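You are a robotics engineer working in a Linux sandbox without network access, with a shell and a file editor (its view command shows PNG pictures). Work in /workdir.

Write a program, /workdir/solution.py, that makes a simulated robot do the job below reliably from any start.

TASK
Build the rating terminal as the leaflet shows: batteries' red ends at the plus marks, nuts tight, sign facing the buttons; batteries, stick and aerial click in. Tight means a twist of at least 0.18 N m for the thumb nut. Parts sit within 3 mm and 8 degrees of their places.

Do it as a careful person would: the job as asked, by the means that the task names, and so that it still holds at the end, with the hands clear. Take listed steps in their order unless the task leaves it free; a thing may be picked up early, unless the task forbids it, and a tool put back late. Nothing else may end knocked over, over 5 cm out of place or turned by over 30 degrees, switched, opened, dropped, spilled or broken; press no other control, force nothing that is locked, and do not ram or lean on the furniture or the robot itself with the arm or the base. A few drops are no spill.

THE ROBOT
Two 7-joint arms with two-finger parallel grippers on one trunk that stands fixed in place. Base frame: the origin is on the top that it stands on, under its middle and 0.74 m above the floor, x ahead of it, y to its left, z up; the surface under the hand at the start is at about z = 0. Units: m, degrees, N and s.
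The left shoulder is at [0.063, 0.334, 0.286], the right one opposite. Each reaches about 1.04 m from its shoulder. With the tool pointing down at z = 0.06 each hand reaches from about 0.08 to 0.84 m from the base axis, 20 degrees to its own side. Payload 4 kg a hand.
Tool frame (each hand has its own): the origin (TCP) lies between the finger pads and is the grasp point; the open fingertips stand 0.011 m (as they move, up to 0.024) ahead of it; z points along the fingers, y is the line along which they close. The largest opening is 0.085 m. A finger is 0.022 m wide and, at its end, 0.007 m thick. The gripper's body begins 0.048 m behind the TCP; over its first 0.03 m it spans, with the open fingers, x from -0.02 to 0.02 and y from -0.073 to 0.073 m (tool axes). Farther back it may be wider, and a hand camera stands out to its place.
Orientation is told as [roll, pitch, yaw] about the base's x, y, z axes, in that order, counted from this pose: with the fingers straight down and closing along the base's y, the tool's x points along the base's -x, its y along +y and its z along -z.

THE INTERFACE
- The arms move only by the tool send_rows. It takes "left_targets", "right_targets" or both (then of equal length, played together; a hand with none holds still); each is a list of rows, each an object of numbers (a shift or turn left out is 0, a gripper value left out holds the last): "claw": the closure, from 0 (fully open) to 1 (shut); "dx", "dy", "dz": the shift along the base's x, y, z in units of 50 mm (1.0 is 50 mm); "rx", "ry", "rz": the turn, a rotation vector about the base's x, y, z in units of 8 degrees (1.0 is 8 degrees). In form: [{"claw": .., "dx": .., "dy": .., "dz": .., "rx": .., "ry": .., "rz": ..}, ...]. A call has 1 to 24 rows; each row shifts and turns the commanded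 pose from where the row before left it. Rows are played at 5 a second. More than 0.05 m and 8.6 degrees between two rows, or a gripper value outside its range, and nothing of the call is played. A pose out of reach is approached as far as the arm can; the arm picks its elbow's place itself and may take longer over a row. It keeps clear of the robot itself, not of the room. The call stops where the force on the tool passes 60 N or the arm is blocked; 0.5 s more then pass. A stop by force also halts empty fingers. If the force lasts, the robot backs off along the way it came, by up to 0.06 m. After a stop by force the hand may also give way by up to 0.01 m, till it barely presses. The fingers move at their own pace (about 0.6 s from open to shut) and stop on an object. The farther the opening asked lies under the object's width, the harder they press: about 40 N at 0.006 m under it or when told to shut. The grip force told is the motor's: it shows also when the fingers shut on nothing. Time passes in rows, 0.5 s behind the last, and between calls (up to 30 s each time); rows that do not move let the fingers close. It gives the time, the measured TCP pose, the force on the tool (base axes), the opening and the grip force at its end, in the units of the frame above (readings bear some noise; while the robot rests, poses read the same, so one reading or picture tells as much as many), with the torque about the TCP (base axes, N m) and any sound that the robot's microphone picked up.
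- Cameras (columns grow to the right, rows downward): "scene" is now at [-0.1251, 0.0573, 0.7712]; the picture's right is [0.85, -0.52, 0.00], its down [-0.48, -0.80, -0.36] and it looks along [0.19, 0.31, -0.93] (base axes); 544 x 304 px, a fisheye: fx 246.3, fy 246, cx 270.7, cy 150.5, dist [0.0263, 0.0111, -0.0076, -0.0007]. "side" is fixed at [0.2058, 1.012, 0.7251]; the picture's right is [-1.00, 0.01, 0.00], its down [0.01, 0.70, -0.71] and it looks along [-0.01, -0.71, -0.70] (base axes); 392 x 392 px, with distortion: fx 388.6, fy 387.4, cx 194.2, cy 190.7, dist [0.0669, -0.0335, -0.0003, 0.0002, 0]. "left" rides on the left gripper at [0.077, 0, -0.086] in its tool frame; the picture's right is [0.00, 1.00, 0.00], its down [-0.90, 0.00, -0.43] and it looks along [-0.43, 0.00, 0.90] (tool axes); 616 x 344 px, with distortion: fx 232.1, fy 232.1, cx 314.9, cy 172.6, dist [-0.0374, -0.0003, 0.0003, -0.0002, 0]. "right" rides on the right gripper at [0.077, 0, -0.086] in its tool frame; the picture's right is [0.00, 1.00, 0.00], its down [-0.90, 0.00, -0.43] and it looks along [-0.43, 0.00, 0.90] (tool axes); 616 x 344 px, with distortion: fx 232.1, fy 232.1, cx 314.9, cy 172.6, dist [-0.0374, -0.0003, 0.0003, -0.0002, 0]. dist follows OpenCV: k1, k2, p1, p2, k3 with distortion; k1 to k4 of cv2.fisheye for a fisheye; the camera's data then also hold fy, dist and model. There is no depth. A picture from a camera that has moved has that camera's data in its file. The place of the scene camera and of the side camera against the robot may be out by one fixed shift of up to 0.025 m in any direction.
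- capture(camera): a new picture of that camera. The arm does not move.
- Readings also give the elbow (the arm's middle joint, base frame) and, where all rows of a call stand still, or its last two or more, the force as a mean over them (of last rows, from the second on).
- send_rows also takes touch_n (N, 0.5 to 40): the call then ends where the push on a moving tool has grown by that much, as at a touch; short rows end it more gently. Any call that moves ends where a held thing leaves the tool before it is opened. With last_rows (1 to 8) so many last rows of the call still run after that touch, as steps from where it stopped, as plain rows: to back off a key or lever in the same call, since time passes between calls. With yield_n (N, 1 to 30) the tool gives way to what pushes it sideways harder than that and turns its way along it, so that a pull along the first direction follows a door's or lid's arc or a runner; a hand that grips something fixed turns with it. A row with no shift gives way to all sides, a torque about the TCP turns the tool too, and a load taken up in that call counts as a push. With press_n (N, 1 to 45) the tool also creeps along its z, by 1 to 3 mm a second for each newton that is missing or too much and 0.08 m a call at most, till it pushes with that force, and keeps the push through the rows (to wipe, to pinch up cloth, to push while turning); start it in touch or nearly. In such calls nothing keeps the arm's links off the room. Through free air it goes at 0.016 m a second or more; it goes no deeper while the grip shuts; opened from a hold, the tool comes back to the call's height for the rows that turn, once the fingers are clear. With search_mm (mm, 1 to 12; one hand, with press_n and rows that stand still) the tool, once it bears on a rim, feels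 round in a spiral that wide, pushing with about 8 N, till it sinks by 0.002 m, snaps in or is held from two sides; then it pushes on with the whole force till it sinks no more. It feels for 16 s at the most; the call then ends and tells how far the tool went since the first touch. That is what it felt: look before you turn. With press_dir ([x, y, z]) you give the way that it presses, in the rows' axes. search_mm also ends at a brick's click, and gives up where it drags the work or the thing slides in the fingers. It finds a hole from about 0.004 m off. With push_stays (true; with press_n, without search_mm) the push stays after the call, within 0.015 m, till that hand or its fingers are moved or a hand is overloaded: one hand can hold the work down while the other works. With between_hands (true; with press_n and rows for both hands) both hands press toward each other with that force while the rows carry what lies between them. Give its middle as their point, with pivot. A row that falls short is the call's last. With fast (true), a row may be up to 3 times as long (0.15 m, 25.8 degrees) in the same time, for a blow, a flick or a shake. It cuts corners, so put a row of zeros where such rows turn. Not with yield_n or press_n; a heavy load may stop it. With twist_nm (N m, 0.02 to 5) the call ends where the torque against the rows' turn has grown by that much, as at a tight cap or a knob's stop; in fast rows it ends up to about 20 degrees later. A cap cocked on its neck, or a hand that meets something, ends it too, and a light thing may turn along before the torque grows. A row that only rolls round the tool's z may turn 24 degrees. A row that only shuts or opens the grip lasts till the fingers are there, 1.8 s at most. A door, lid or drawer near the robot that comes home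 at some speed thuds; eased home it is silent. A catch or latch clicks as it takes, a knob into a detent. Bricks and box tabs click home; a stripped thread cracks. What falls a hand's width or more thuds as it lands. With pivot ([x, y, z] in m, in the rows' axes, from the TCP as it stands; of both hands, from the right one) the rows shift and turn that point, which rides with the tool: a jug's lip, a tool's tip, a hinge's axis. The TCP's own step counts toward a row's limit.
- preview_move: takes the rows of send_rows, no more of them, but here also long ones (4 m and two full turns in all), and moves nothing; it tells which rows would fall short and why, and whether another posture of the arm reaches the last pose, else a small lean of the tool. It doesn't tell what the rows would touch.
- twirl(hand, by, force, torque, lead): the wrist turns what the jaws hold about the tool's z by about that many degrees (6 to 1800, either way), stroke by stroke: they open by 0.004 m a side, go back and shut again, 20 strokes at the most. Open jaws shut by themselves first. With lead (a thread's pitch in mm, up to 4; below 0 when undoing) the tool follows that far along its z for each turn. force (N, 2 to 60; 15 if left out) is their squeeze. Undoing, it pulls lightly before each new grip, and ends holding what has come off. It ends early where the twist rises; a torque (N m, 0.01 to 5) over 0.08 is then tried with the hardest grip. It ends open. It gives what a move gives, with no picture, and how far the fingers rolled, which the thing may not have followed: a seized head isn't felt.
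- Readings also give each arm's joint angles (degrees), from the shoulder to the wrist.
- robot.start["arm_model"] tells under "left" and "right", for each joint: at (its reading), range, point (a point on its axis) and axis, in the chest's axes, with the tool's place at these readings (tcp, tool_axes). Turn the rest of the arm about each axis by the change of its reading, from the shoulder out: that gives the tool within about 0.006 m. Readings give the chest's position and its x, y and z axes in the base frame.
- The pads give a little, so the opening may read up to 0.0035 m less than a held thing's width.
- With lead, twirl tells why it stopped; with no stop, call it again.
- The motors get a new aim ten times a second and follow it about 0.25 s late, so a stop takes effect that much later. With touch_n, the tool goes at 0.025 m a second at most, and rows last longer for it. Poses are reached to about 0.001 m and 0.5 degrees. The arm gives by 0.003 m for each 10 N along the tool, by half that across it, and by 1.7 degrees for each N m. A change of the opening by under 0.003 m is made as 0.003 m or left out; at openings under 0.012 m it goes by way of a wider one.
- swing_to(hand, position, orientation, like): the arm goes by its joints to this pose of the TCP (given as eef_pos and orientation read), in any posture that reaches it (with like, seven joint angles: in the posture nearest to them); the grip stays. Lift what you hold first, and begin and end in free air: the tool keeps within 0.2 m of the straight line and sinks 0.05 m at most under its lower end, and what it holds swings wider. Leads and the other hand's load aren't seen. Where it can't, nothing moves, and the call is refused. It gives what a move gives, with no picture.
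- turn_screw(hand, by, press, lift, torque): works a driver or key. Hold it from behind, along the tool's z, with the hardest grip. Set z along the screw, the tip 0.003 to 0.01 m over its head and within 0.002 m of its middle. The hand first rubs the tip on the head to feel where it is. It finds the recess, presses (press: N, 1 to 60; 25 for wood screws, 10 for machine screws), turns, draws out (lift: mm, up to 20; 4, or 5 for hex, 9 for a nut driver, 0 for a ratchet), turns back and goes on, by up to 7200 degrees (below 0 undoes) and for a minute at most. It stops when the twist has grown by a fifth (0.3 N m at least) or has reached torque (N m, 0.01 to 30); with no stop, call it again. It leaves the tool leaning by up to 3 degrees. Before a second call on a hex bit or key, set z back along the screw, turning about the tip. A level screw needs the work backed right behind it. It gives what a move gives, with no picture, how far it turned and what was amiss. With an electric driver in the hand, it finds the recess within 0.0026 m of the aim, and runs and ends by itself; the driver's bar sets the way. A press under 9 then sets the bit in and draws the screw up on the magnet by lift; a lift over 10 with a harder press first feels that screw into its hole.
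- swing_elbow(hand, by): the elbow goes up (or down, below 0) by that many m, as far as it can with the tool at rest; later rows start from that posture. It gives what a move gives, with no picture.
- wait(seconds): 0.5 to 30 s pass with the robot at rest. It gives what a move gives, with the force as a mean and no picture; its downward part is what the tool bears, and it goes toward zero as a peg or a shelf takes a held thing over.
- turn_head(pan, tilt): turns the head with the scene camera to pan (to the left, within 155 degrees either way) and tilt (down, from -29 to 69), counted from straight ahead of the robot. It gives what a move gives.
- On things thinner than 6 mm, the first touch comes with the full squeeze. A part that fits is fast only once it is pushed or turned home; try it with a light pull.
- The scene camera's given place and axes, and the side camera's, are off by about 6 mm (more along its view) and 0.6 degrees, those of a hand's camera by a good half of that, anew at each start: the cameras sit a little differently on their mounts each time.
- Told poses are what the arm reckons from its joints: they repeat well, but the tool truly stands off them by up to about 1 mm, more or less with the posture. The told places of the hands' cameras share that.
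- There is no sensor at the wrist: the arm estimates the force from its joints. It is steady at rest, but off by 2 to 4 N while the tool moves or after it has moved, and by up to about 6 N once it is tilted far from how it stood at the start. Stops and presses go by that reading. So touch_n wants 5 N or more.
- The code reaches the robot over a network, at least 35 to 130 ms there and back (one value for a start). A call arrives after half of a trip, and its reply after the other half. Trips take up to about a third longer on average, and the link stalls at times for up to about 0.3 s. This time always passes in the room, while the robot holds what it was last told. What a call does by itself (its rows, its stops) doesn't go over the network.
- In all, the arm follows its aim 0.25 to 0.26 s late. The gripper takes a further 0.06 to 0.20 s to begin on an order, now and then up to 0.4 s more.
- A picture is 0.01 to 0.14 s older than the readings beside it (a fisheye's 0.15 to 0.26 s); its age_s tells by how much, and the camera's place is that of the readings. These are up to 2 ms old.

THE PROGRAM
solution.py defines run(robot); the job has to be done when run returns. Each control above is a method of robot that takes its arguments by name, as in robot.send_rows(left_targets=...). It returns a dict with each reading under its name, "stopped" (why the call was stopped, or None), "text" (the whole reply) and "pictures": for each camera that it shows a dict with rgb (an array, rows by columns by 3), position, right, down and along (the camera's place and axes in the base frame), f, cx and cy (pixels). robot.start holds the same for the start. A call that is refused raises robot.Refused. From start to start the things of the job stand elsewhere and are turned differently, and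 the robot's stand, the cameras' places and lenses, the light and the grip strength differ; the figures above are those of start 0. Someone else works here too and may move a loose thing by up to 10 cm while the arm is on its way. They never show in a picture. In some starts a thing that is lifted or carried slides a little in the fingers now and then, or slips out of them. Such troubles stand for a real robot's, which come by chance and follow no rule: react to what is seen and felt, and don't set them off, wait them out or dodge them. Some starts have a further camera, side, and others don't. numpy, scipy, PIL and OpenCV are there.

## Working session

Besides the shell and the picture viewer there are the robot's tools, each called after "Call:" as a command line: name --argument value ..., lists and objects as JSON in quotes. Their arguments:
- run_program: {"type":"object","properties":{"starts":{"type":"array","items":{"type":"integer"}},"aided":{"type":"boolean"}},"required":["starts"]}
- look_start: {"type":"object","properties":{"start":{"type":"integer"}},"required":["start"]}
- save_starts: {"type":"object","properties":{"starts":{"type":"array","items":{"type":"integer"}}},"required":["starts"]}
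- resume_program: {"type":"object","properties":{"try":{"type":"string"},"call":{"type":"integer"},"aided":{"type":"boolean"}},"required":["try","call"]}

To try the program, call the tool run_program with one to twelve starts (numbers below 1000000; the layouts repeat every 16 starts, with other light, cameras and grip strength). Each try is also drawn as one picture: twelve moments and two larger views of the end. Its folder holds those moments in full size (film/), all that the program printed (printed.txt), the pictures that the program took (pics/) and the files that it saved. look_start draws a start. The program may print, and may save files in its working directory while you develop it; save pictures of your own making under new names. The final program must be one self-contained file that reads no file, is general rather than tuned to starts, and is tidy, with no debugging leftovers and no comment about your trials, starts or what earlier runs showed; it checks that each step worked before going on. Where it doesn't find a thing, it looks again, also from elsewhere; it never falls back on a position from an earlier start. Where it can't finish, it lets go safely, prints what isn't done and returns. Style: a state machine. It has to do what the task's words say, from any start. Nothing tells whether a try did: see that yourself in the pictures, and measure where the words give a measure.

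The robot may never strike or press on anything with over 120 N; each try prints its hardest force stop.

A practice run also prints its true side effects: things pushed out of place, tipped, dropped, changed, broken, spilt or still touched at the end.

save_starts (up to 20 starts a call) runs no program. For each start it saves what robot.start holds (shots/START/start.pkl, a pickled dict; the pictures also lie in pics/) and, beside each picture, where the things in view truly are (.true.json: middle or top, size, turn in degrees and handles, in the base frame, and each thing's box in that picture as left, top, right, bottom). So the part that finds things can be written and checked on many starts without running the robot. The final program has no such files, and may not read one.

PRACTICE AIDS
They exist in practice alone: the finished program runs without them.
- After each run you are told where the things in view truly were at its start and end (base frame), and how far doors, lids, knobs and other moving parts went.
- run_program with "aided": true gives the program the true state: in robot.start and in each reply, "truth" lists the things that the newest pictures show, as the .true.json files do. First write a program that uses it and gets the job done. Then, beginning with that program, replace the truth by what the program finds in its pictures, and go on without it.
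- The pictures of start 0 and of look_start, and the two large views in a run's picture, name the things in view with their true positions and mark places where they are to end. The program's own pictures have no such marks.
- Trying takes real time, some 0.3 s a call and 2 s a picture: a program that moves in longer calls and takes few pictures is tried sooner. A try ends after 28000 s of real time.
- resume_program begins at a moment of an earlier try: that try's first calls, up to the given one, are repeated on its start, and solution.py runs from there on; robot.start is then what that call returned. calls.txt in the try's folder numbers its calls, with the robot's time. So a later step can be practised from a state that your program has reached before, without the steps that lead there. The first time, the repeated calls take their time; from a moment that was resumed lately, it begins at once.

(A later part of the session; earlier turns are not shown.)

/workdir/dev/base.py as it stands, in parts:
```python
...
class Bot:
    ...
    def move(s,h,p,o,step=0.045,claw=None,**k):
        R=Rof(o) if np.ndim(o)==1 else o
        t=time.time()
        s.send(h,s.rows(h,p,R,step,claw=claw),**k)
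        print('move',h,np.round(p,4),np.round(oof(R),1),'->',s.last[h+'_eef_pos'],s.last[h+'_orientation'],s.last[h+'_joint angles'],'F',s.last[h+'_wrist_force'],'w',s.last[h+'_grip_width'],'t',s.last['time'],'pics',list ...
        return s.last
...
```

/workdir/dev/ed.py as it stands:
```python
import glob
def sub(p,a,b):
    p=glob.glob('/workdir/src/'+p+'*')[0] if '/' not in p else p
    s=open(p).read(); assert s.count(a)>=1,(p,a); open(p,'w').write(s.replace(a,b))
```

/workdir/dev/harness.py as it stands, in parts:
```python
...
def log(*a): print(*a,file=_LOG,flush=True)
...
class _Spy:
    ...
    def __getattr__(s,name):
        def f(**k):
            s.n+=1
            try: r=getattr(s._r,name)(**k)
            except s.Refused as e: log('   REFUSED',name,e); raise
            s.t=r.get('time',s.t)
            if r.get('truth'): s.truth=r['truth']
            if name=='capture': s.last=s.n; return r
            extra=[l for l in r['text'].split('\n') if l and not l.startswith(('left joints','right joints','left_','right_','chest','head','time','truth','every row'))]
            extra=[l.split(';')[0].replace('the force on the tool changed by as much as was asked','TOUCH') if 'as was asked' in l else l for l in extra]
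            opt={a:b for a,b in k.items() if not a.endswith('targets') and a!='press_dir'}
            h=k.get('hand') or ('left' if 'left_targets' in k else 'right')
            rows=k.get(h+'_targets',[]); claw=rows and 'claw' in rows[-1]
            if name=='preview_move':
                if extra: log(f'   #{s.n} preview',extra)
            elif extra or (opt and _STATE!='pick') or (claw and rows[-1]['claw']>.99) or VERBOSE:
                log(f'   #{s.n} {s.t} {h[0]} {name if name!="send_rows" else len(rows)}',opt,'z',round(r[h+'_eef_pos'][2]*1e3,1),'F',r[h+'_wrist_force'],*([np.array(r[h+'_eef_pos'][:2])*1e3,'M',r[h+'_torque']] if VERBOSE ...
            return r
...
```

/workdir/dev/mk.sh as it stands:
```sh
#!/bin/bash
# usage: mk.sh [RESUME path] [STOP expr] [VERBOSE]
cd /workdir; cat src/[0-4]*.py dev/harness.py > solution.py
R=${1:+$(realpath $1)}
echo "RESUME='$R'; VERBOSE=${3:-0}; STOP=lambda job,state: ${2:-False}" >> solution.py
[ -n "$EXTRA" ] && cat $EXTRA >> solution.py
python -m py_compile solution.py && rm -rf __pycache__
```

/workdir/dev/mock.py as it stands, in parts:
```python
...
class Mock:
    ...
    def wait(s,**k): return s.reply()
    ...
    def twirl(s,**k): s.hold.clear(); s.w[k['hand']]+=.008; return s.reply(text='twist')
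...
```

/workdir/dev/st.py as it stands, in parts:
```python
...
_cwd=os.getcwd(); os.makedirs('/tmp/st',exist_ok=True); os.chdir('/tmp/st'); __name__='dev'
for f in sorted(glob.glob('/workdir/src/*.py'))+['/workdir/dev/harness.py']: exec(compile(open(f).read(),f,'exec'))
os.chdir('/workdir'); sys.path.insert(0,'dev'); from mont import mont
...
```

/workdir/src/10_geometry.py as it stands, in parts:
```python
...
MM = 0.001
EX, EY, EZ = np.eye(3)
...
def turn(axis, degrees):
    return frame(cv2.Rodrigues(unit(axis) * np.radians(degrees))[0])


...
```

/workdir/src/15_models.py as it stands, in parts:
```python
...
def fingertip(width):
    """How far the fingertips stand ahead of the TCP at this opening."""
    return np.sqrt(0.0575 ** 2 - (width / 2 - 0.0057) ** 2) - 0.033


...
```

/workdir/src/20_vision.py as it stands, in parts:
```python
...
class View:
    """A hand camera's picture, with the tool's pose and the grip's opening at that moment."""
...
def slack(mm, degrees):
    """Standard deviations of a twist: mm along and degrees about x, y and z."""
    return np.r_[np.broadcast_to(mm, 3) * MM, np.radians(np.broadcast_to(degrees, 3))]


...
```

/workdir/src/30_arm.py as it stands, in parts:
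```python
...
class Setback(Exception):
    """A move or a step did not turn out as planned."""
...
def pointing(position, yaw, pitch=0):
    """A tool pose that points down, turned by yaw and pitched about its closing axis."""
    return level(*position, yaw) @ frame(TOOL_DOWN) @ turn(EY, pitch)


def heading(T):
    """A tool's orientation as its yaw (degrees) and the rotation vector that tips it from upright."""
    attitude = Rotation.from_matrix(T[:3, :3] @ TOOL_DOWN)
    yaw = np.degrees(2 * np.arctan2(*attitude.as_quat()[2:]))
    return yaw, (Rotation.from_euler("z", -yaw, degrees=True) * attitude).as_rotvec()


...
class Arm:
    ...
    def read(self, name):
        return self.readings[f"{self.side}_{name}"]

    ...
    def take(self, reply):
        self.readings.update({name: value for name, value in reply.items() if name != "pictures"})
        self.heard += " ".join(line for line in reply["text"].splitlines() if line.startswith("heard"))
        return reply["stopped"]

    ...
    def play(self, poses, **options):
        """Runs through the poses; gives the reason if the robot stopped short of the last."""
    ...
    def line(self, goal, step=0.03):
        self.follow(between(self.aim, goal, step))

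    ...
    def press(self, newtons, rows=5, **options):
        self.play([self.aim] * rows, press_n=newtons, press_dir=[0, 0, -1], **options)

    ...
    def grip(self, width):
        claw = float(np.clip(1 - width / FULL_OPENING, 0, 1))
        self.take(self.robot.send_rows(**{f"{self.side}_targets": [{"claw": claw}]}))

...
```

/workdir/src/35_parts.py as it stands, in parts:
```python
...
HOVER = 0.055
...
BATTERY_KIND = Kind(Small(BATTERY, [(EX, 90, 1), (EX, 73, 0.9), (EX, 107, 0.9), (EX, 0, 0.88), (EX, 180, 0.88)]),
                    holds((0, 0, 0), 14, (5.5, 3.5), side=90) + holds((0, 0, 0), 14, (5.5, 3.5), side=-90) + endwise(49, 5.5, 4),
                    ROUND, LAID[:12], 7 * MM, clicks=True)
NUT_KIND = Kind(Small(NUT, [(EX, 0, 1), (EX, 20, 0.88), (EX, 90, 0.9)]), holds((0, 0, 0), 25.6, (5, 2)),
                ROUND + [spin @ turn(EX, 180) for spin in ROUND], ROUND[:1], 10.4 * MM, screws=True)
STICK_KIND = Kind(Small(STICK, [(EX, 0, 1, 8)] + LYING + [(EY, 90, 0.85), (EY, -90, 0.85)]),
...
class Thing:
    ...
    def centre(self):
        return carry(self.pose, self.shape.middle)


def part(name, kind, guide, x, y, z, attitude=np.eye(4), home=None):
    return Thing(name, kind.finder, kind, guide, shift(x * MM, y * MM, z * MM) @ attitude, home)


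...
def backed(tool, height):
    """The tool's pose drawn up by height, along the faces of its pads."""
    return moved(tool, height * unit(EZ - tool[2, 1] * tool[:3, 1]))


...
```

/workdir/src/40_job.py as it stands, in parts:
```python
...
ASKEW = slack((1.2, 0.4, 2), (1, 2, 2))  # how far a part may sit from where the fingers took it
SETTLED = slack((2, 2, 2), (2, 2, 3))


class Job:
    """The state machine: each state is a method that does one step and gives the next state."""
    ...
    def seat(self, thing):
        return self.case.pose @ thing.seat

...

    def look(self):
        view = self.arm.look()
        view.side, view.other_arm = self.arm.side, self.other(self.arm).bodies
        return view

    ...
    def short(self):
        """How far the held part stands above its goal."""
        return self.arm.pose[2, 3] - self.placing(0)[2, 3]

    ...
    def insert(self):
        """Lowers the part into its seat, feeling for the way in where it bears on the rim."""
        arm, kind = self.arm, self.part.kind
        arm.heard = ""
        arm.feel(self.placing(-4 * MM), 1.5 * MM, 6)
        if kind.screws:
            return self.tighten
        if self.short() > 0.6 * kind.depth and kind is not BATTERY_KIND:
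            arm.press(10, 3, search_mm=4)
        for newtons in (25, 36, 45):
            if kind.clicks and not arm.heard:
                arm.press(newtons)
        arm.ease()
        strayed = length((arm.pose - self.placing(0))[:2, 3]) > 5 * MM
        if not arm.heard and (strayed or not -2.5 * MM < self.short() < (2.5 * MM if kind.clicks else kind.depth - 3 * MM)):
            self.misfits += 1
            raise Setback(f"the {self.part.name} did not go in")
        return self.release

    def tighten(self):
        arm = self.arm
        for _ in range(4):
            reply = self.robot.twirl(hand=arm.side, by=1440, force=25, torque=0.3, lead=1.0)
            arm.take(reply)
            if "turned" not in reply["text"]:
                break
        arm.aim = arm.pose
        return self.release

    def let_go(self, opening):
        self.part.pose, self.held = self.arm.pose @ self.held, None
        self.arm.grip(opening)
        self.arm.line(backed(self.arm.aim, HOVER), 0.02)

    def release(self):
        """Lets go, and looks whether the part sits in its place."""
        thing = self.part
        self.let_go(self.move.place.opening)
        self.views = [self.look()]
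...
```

```bash
cd /workdir && cat > /tmp/x1.py <<'E'
def _t(self):
    arm=self.arm
    def tr():
        self.look(); log([(x['name'],x['yaw'],x['centre']) for x in self.robot.truth if x['name'] in('thumb nut','terminal case','face plate')])
    tr()
    arm.aim=arm.pose
    arm.grip(0)
    for k in range(24):
        arm.play([arm.aim@turn(EZ,2)])
        if k%4==3: tr()
    arm.take(self.robot.wait(seconds=1))
    arm.grip(0.036)
    arm.take(self.robot.wait(seconds=1))
    tr()
    return None
_t.__name__='tighten'
Job.tighten=_t
E
EXTRA=/tmp/x1.py dev/mk.sh runs/019_start0/states/0434_tighten.pkl False 1
```

```text
(no output)
```

Call:
resume_program --try "020_start0" --call 442 --aided true

```text
start 0: the program ran to its end; ended at 714 s after 36 calls; force stops 0; side effects: none; picture: runs/022_start0/film.png
truly, at the start (base frame, m): terminal case middle [0.303, 0.271, 0.022], turned -71.0 degrees; switch board middle [0.373, 0.579, 0.02], turned -92.0 degrees; face plate middle [0.183, 0.601, 0.024], turned -153.0 degrees; one-star button middle [0.114, -0.076, 0.015], turned -27.0 degrees; two-star button middle [0.145, 0.188, 0.015], turned 175.0 degrees; three-star button middle [0.215, -0.125, 0.02], turned -90.0 degrees; four-star button middle [0.087, 0.032, 0.015], turned 72.0 degrees; five-star button middle [0.215, -0.025, 0.02], turned -90.0 degrees; counter sign middle [0.38, -0.025, 0.05], turned -90.0 degrees; battery middle [0.138, 0.246, 0.007], turned -24.0 degrees; battery middle [0.397, 0.06, 0.019], turned 98.0 degrees; battery middle [0.194, -0.188, 0.007], turned -90.0 degrees; thumb nut middle [0.281, 0.02, 0.019], turned -9.0 degrees; thumb nut middle [0.296, -0.053, 0.019], turned -127.0 degrees;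 memory stick middle [0.37, 0.065, 0.025], turned -90.0 degrees; aerial middle [0.37, -0.115, 0.052], turned -90.0 degrees
truly, at the end (base frame, m): terminal case middle [0.304, 0.272, 0.022], turned -71.0 degrees; switch board middle [0.272, 0.261, 0.018], turned -71.0 degrees; face plate middle [0.303, 0.271, 0.04], turned -71.0 degrees; one-star button middle [0.244, 0.341, 0.032], turned 74.0 degrees; two-star button middle [0.127, 0.167, 0.015], turned 172.0 degrees; three-star button middle [0.271, 0.261, 0.032], turned -41.0 degrees; four-star button middle [0.285, 0.221, 0.032], turned 153.0 degrees; five-star button middle [0.298, 0.181, 0.032], turned -69.0 degrees; counter sign middle [0.38, -0.025, 0.05], turned -90.0 degrees; thumb nut middle [0.281, 0.02, 0.019], turned -9.0 degrees; thumb nut middle [0.302, 0.39, 0.041], turned -149.0 degrees; memory stick middle [0.37, 0.065, 0.025], turned -90.0 degrees; aerial middle [0.37, -0.115, 0.052], turned -90.0 degrees; plate rest middle [0.288, 0.581, 0.007], turned -92.0 degrees; leaflet middle [0.556, 0.175, 0.133], turned -82.0 degrees; parts holder middle [0.295, -0.025, 0.015], turned -90.0 degrees
fitted 10 time 714.2
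```

```bash
cd /workdir && ls runs | tail -3; cut -c1-230 $(ls -d runs/* | tail -1)/log.txt | sed 's/ \[[-0-9., ]*\]$//'
```

```text
020_start0
021_start0
022_start0
[434 t=686.8] tighten   short -3.0
[('terminal case', -71.0, [0.303, 0.271, 0.022]), ('face plate', -71.0, [0.303, 0.27, 0.04]), ('thumb nut', -9.0, [0.281, 0.02, 0.019]), ('thumb nut', -109.0, [0.301, 0.39, 0.041])]
   #436 688.3 l 1 {} z 58.0 F [-0.3, -1.2, 3.4] [301.1 389.6] M [0.25, 0.02, 0.17] w 0.024 39.9
   #437 689.1 l 1 {} z 58.0 F [-0.6, -1.2, 1.0] [301.1 389.6] M [0.36, -0.21, 0.15] w 0.024 40.1
   #438 690.0 l 1 {} z 58.0 F [-0.6, -0.6, 1.8] [301.1 389.6] M [-0.23, -0.06, 0.07] w 0.024 40.3
   #439 690.8 l 1 {} z 58.0 F [-0.8, -2.5, 1.9] [301.1 389.6] M [-0.15, 0.22, 0.28] w 0.024 40.0
   #440 691.6 l 1 {} z 58.0 F [0.6, -0.6, 4.1] [301.  389.6] M [-0.08, 0.24, -0.02] w 0.024 39.6
[('terminal case', -71.0, [0.303, 0.271, 0.022]), ('face plate', -71.0, [0.303, 0.27, 0.04]), ('thumb nut', -9.0, [0.281, 0.02, 0.019]), ('thumb nut', -117.0, [0.301, 0.39, 0.041])]
   #442 692.6 l 1 {} z 58.0 F [-0.7, -1.7, 4.9] [301.1 389.6] M [-0.41, 0.43, 0.12] w 0.024 39.2
   #443 693.5 l 1 {} z 58.0 F [-0.4, 0.2, 2.8] [301.1 389.6] M [-0.25, 0.21, 0.32] w 0.024 39.6
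   #444 694.3 l 1 {} z 58.0 F [-0.9, -3.3, 1.5] [301.1 389.6] M [-0.16, 0.24, 0.35] w 0.024 39.3
   #445 695.2 l 1 {} z 58.0 F [-1.7, -2.1, 1.1] [301.1 389.6] M [0.02, -0.19, 0.27] w 0.024 40.8
[('terminal case', -71.0, [0.303, 0.271, 0.022]), ('face plate', -71.0, [0.303, 0.27, 0.04]), ('thumb nut', -9.0, [0.281, 0.02, 0.019]), ('thumb nut', -124.0, [0.301, 0.39, 0.041])]
   #447 696.1 l 1 {} z 58.0 F [-3.9, -2.1, 4.9] [301.1 389.6] M [-0.24, -0.35, 0.33] w 0.024 39.5
   #448 697.0 l 1 {} z 58.0 F [0.1, 0.0, 1.1] [301.3 389.6] M [-0.14, 0.18, 0.45] w 0.024 39.5
   #449 697.8 l 1 {} z 58.0 F [-2.0, 0.0, 4.6] [301.3 389.6] M [-0.34, -0.02, 0.41] w 0.024 40.3
   #450 698.7 l 1 {} z 58.0 F [-2.3, -0.3, 1.3] [301.4 389.6] M [-0.42, -0.52, 0.29] w 0.024 40.2
[('terminal case', -71.0, [0.304, 0.272, 0.022]), ('face plate', -71.0, [0.303, 0.271, 0.04]), ('thumb nut', -9.0, [0.281, 0.02, 0.019]), ('thumb nut', -131.0, [0.301, 0.39, 0.041])]
   #452 699.7 l 1 {} z 58.0 F [-1.3, -0.2, 2.2] [301.4 389.6] M [-0.25, -0.1, 0.41] w 0.024 39.9
   #453 700.5 l 1 {} z 58.0 F [0.4, -1.9, 0.2] [301.5 389.6] M [0.02, 0.27, 0.58] w 0.024 39.7
   #454 701.3 l 1 {} z 58.0 F [0.4, -1.8, 0.0] [301.6 389.7] M [0.12, 0.01, 0.78] w 0.024 39.8
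   #455 702.2 l 1 {} z 58.1 F [-1.3, -2.1, 0.4] [301.7 390. ] M [-0.19, -0.5, 0.8] w 0.024 40.0
[('terminal case', -71.0, [0.304, 0.272, 0.022]), ('face plate', -71.0, [0.303, 0.271, 0.04]), ('thumb nut', -9.0, [0.281, 0.02, 0.019]), ('thumb nut', -138.0, [0.302, 0.39, 0.041])]
   #457 703.2 l 1 {} z 58.1 F [-0.2, -1.5, -0.4] [301.8 390. ] M [-0.08, 0.01, 0.72] w 0.0245 39.8
   #458 704.0 l 1 {} z 58.1 F [-1.5, -2.5, 0.9] [301.9 390.1] M [-0.04, -0.3, 0.67] w 0.0245 39.9
   #459 704.9 l 1 {} z 58.1 F [1.1, -2.2, -0.7] [302.1 390.1] M [0.12, -0.05, 0.82] w 0.0245 39.7
   #460 705.7 l 1 {} z 58.1 F [-0.4, -1.9, 1.2] [302.2 390.2] M [-0.03, -0.14, 0.8] w 0.0245 40.2
[('terminal case', -71.0, [0.304, 0.272, 0.022]), ('face plate', -71.0, [0.304, 0.271, 0.04]), ('thumb nut', -9.0, [0.281, 0.02, 0.019]), ('thumb nut', -145.0, [0.302, 0.39, 0.041])]
   #462 706.7 l 1 {} z 58.1 F [0.7, -3.6, 0.9] [302.2 390.2] M [0.05, -0.39, 0.67] w 0.0245 39.8
   #463 707.6 l 1 {} z 58.1 F [-0.7, 0.3, -0.1] [302.  390.2] M [-0.1, -0.73, 0.76] w 0.0245 39.7
   #464 708.4 l 1 {} z 58.1 F [2.2, 3.5, -0.5] [302.  390.2] M [-0.11, -0.42, 0.75] w 0.0245 39.8
   #465 709.3 l 1 {} z 58.1 F [4.8, 4.3, -0.1] [301.4 390.1] M [-0.16, -0.32, 0.77] w 0.0245 39.7
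[('terminal case', -71.0, [0.304, 0.272, 0.022]), ('face plate', -71.0, [0.303, 0.271, 0.04]), ('thumb nut', -9.0, [0.281, 0.02, 0.019]), ('thumb nut', -149.0, [0.302, 0.39, 0.041])]
   #467 711.1 r wait {'seconds': 1} z 332.2 F [1.7, 0.4, 0.0] [ 361.6 -279.6] M [-0.16, 0.14, -0.12] w 0.0403 0.0
   #468 712.5 l 1 {} z 58.1 F [-1.2, -0.6, -0.5] [301.3 390. ] M [-0.15, -0.26, 0.11] w 0.036 0.0
   #469 714.2 r wait {'seconds': 1} z 332.2 F [1.7, 0.4, -0.2] [ 361.6 -279.6] M [-0.16, 0.14, -0.11] w 0.0403 0.1
[('terminal case', -71.0, [0.304, 0.272, 0.022]), ('face plate', -71.0, [0.303, 0.271, 0.04]), ('thumb nut', -9.0, [0.281, 0.02, 0.019]), ('thumb nut', -149.0, [0.302, 0.39, 0.041])]
```

```bash
cd /workdir && cat > /tmp/e.py <<'E'
import sys; sys.path.insert(0,'dev')
from ed import sub
sub('30','''    def look(self):
        view = View(''','''    def twirl(self, degrees, pitch, torque):
        """Screws what is between the fingers; gives how far they rolled, and the reason if they stopped short."""
        reply = self.robot.twirl(hand=self.side, by=degrees, force=25, torque=torque, lead=float(np.copysign(pitch, degrees)))
        stopped = self.take(reply)
        self.aim = self.pose
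        return reply["fingers rolled"], stopped

    def wrench(self, degrees):
        """Turns what is between the fingers a little; gives the twist that it bore, by what letting go takes off."""
        start, opening, twists = self.aim, self.width, []
        self.grip(0)
        self.play([start @ turn(EZ, degrees)])
        for width in (0, opening):
            self.grip(width)
            twists.append(self.read("torque")[2])
        self.play([start])
        return twists[0] - twists[1]

    def look(self):
        view = View(''')
sub('40','''        if kind.screws:
            return self.tighten
        if self.short() > 0.6 * kind.depth and kind is not BATTERY_KIND:
            arm.press(10, 3, search_mm=4)
''','''        if self.short() > kind.depth - 2.2 * MM and kind is not BATTERY_KIND:
            arm.press(10, 3, search_mm=4)
''')
sub('40','''        if not arm.heard and (strayed or not -2.5 * MM < self.short() < (2.5 * MM if kind.clicks else kind.depth - 3 * MM)):
            self.misfits += 1
            raise Setback(f"the {self.part.name} did not go in")
        return self.release
''','''        if not arm.heard and (strayed or not -2.5 * MM < self.short() < (2.5 * MM if kind.clicks else kind.depth - 2.2 * MM)):
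            self.misfits += 1
            raise Setback(f"the {self.part.name} did not go in")
        return self.tighten if kind.screws else self.release
''')
s=open('src/40_job.py').read()
a=s.index('    def tighten(self):'); b=s.index('    def let_go(')
s=s[:a]+'''    def tighten(self):
        """Runs the nut down its stud, and turns it on until it bears the twist."""
        arm, nut = self.arm, self.part
        nut.pose, self.held = arm.pose @ self.held, None
        x, y = nut.centre[:2]
        yaw, turns, stopped = heading(arm.pose)[0], 0, None
        arm.grip(self.move.hold.width + 9 * MM)
        while not stopped and turns < THREAD_TURNS + 3:
            left = max(THREAD_TURNS - turns, 0)
            arm.line(pointing((x, y, self.goal[2, 3] + (left * THREAD_PITCH - 3) * MM + fingertip(self.move.hold.width)), yaw))
            rolled, stopped = arm.twirl(360 * np.clip(left, 0.75, 3), THREAD_PITCH, 0.3)
            turns += rolled / 360
        if not stopped or turns < THREAD_TURNS - 2 or not any(arm.wrench(5) > 1.4 * TIGHT for _ in range(7)):
            raise Setback("the thumb nut did not get tight")
        arm.line(backed(arm.aim, HOVER), 0.02)
        nut.fitted, nut.pose = True, self.seat(nut)
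        return self.choose

'''+s[b:]
s=s.replace('''SETTLED = slack((2, 2, 2), (2, 2, 3))
''','''SETTLED = slack((2, 2, 2), (2, 2, 3))
THREAD_TURNS, THREAD_PITCH, TIGHT = 6, 1.0, 0.18  # turns, mm a turn, N m
''')
open('src/40_job.py','w').write(s)
sub('35','10.4 * MM, screws','10 * MM, screws')
sub('/workdir/dev/harness.py',"elif extra or (opt and _STATE!='pick')","elif extra or (opt and _STATE!='pick') or _STATE=='tighten'")
sub('/workdir/dev/harness.py',"if VERBOSE else []),'w'","if VERBOSE or _STATE=='tighten' else []),'w'")
E
python /tmp/e.py; dev/mk.sh runs/019_start0/states/0434_tighten.pkl
```

```text
(no output)
```

Call:
resume_program --try "019_start0" --call 434 --aided true

```text
start 0: the program ran to its end; ended at 732 s after 228 calls; force stops 0; side effects: none; picture: runs/023_start0/film.png
truly, at the start (base frame, m): terminal case middle [0.303, 0.271, 0.022], turned -71.0 degrees; switch board middle [0.373, 0.579, 0.02], turned -92.0 degrees; face plate middle [0.183, 0.601, 0.024], turned -153.0 degrees; one-star button middle [0.114, -0.076, 0.015], turned -27.0 degrees; two-star button middle [0.145, 0.188, 0.015], turned 175.0 degrees; three-star button middle [0.215, -0.125, 0.02], turned -90.0 degrees; four-star button middle [0.087, 0.032, 0.015], turned 72.0 degrees; five-star button middle [0.215, -0.025, 0.02], turned -90.0 degrees; counter sign middle [0.38, -0.025, 0.05], turned -90.0 degrees; battery middle [0.138, 0.246, 0.007], turned -24.0 degrees; battery middle [0.397, 0.06, 0.019], turned 98.0 degrees; battery middle [0.194, -0.188, 0.007], turned -90.0 degrees; thumb nut middle [0.281, 0.02, 0.019], turned -9.0 degrees; thumb nut middle [0.296, -0.053, 0.019], turned -127.0 degrees; memory stick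 middle [0.37, 0.065, 0.025], turned -90.0 degrees; aerial middle [0.37, -0.115, 0.052], turned -90.0 degrees
truly, at the end (base frame, m): terminal case middle [0.303, 0.272, 0.022], turned -71.0 degrees; switch board middle [0.271, 0.261, 0.018], turned -71.0 degrees; face plate middle [0.303, 0.273, 0.04], turned -71.0 degrees; one-star button middle [0.243, 0.34, 0.032], turned 74.0 degrees; two-star button middle [0.12, 0.157, 0.015], turned 172.0 degrees; three-star button middle [0.271, 0.261, 0.032], turned -41.0 degrees; four-star button middle [0.285, 0.221, 0.032], turned 153.0 degrees; five-star button middle [0.298, 0.181, 0.032], turned -69.0 degrees; counter sign middle [0.38, -0.025, 0.05], turned -90.0 degrees; thumb nut middle [0.281, 0.02, 0.019], turned -9.0 degrees; thumb nut middle [0.3, 0.39, 0.041], turned -109.0 degrees; memory stick middle [0.37, 0.065, 0.025], turned -90.0 degrees; aerial middle [0.37, -0.115, 0.052], turned -90.0 degrees; plate rest middle [0.288, 0.581, 0.007], turned -92.0 degrees; leaflet middle [0.556, 0.175, 0.133], turned -82.0 degrees; parts holder middle [0.295, -0.025, 0.015], turned -90.0 degrees
Not done: thumb nut, thumb nut, memory stick, aerial, sign (the left arm has no way there).
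fitted 10 time 727.4
```

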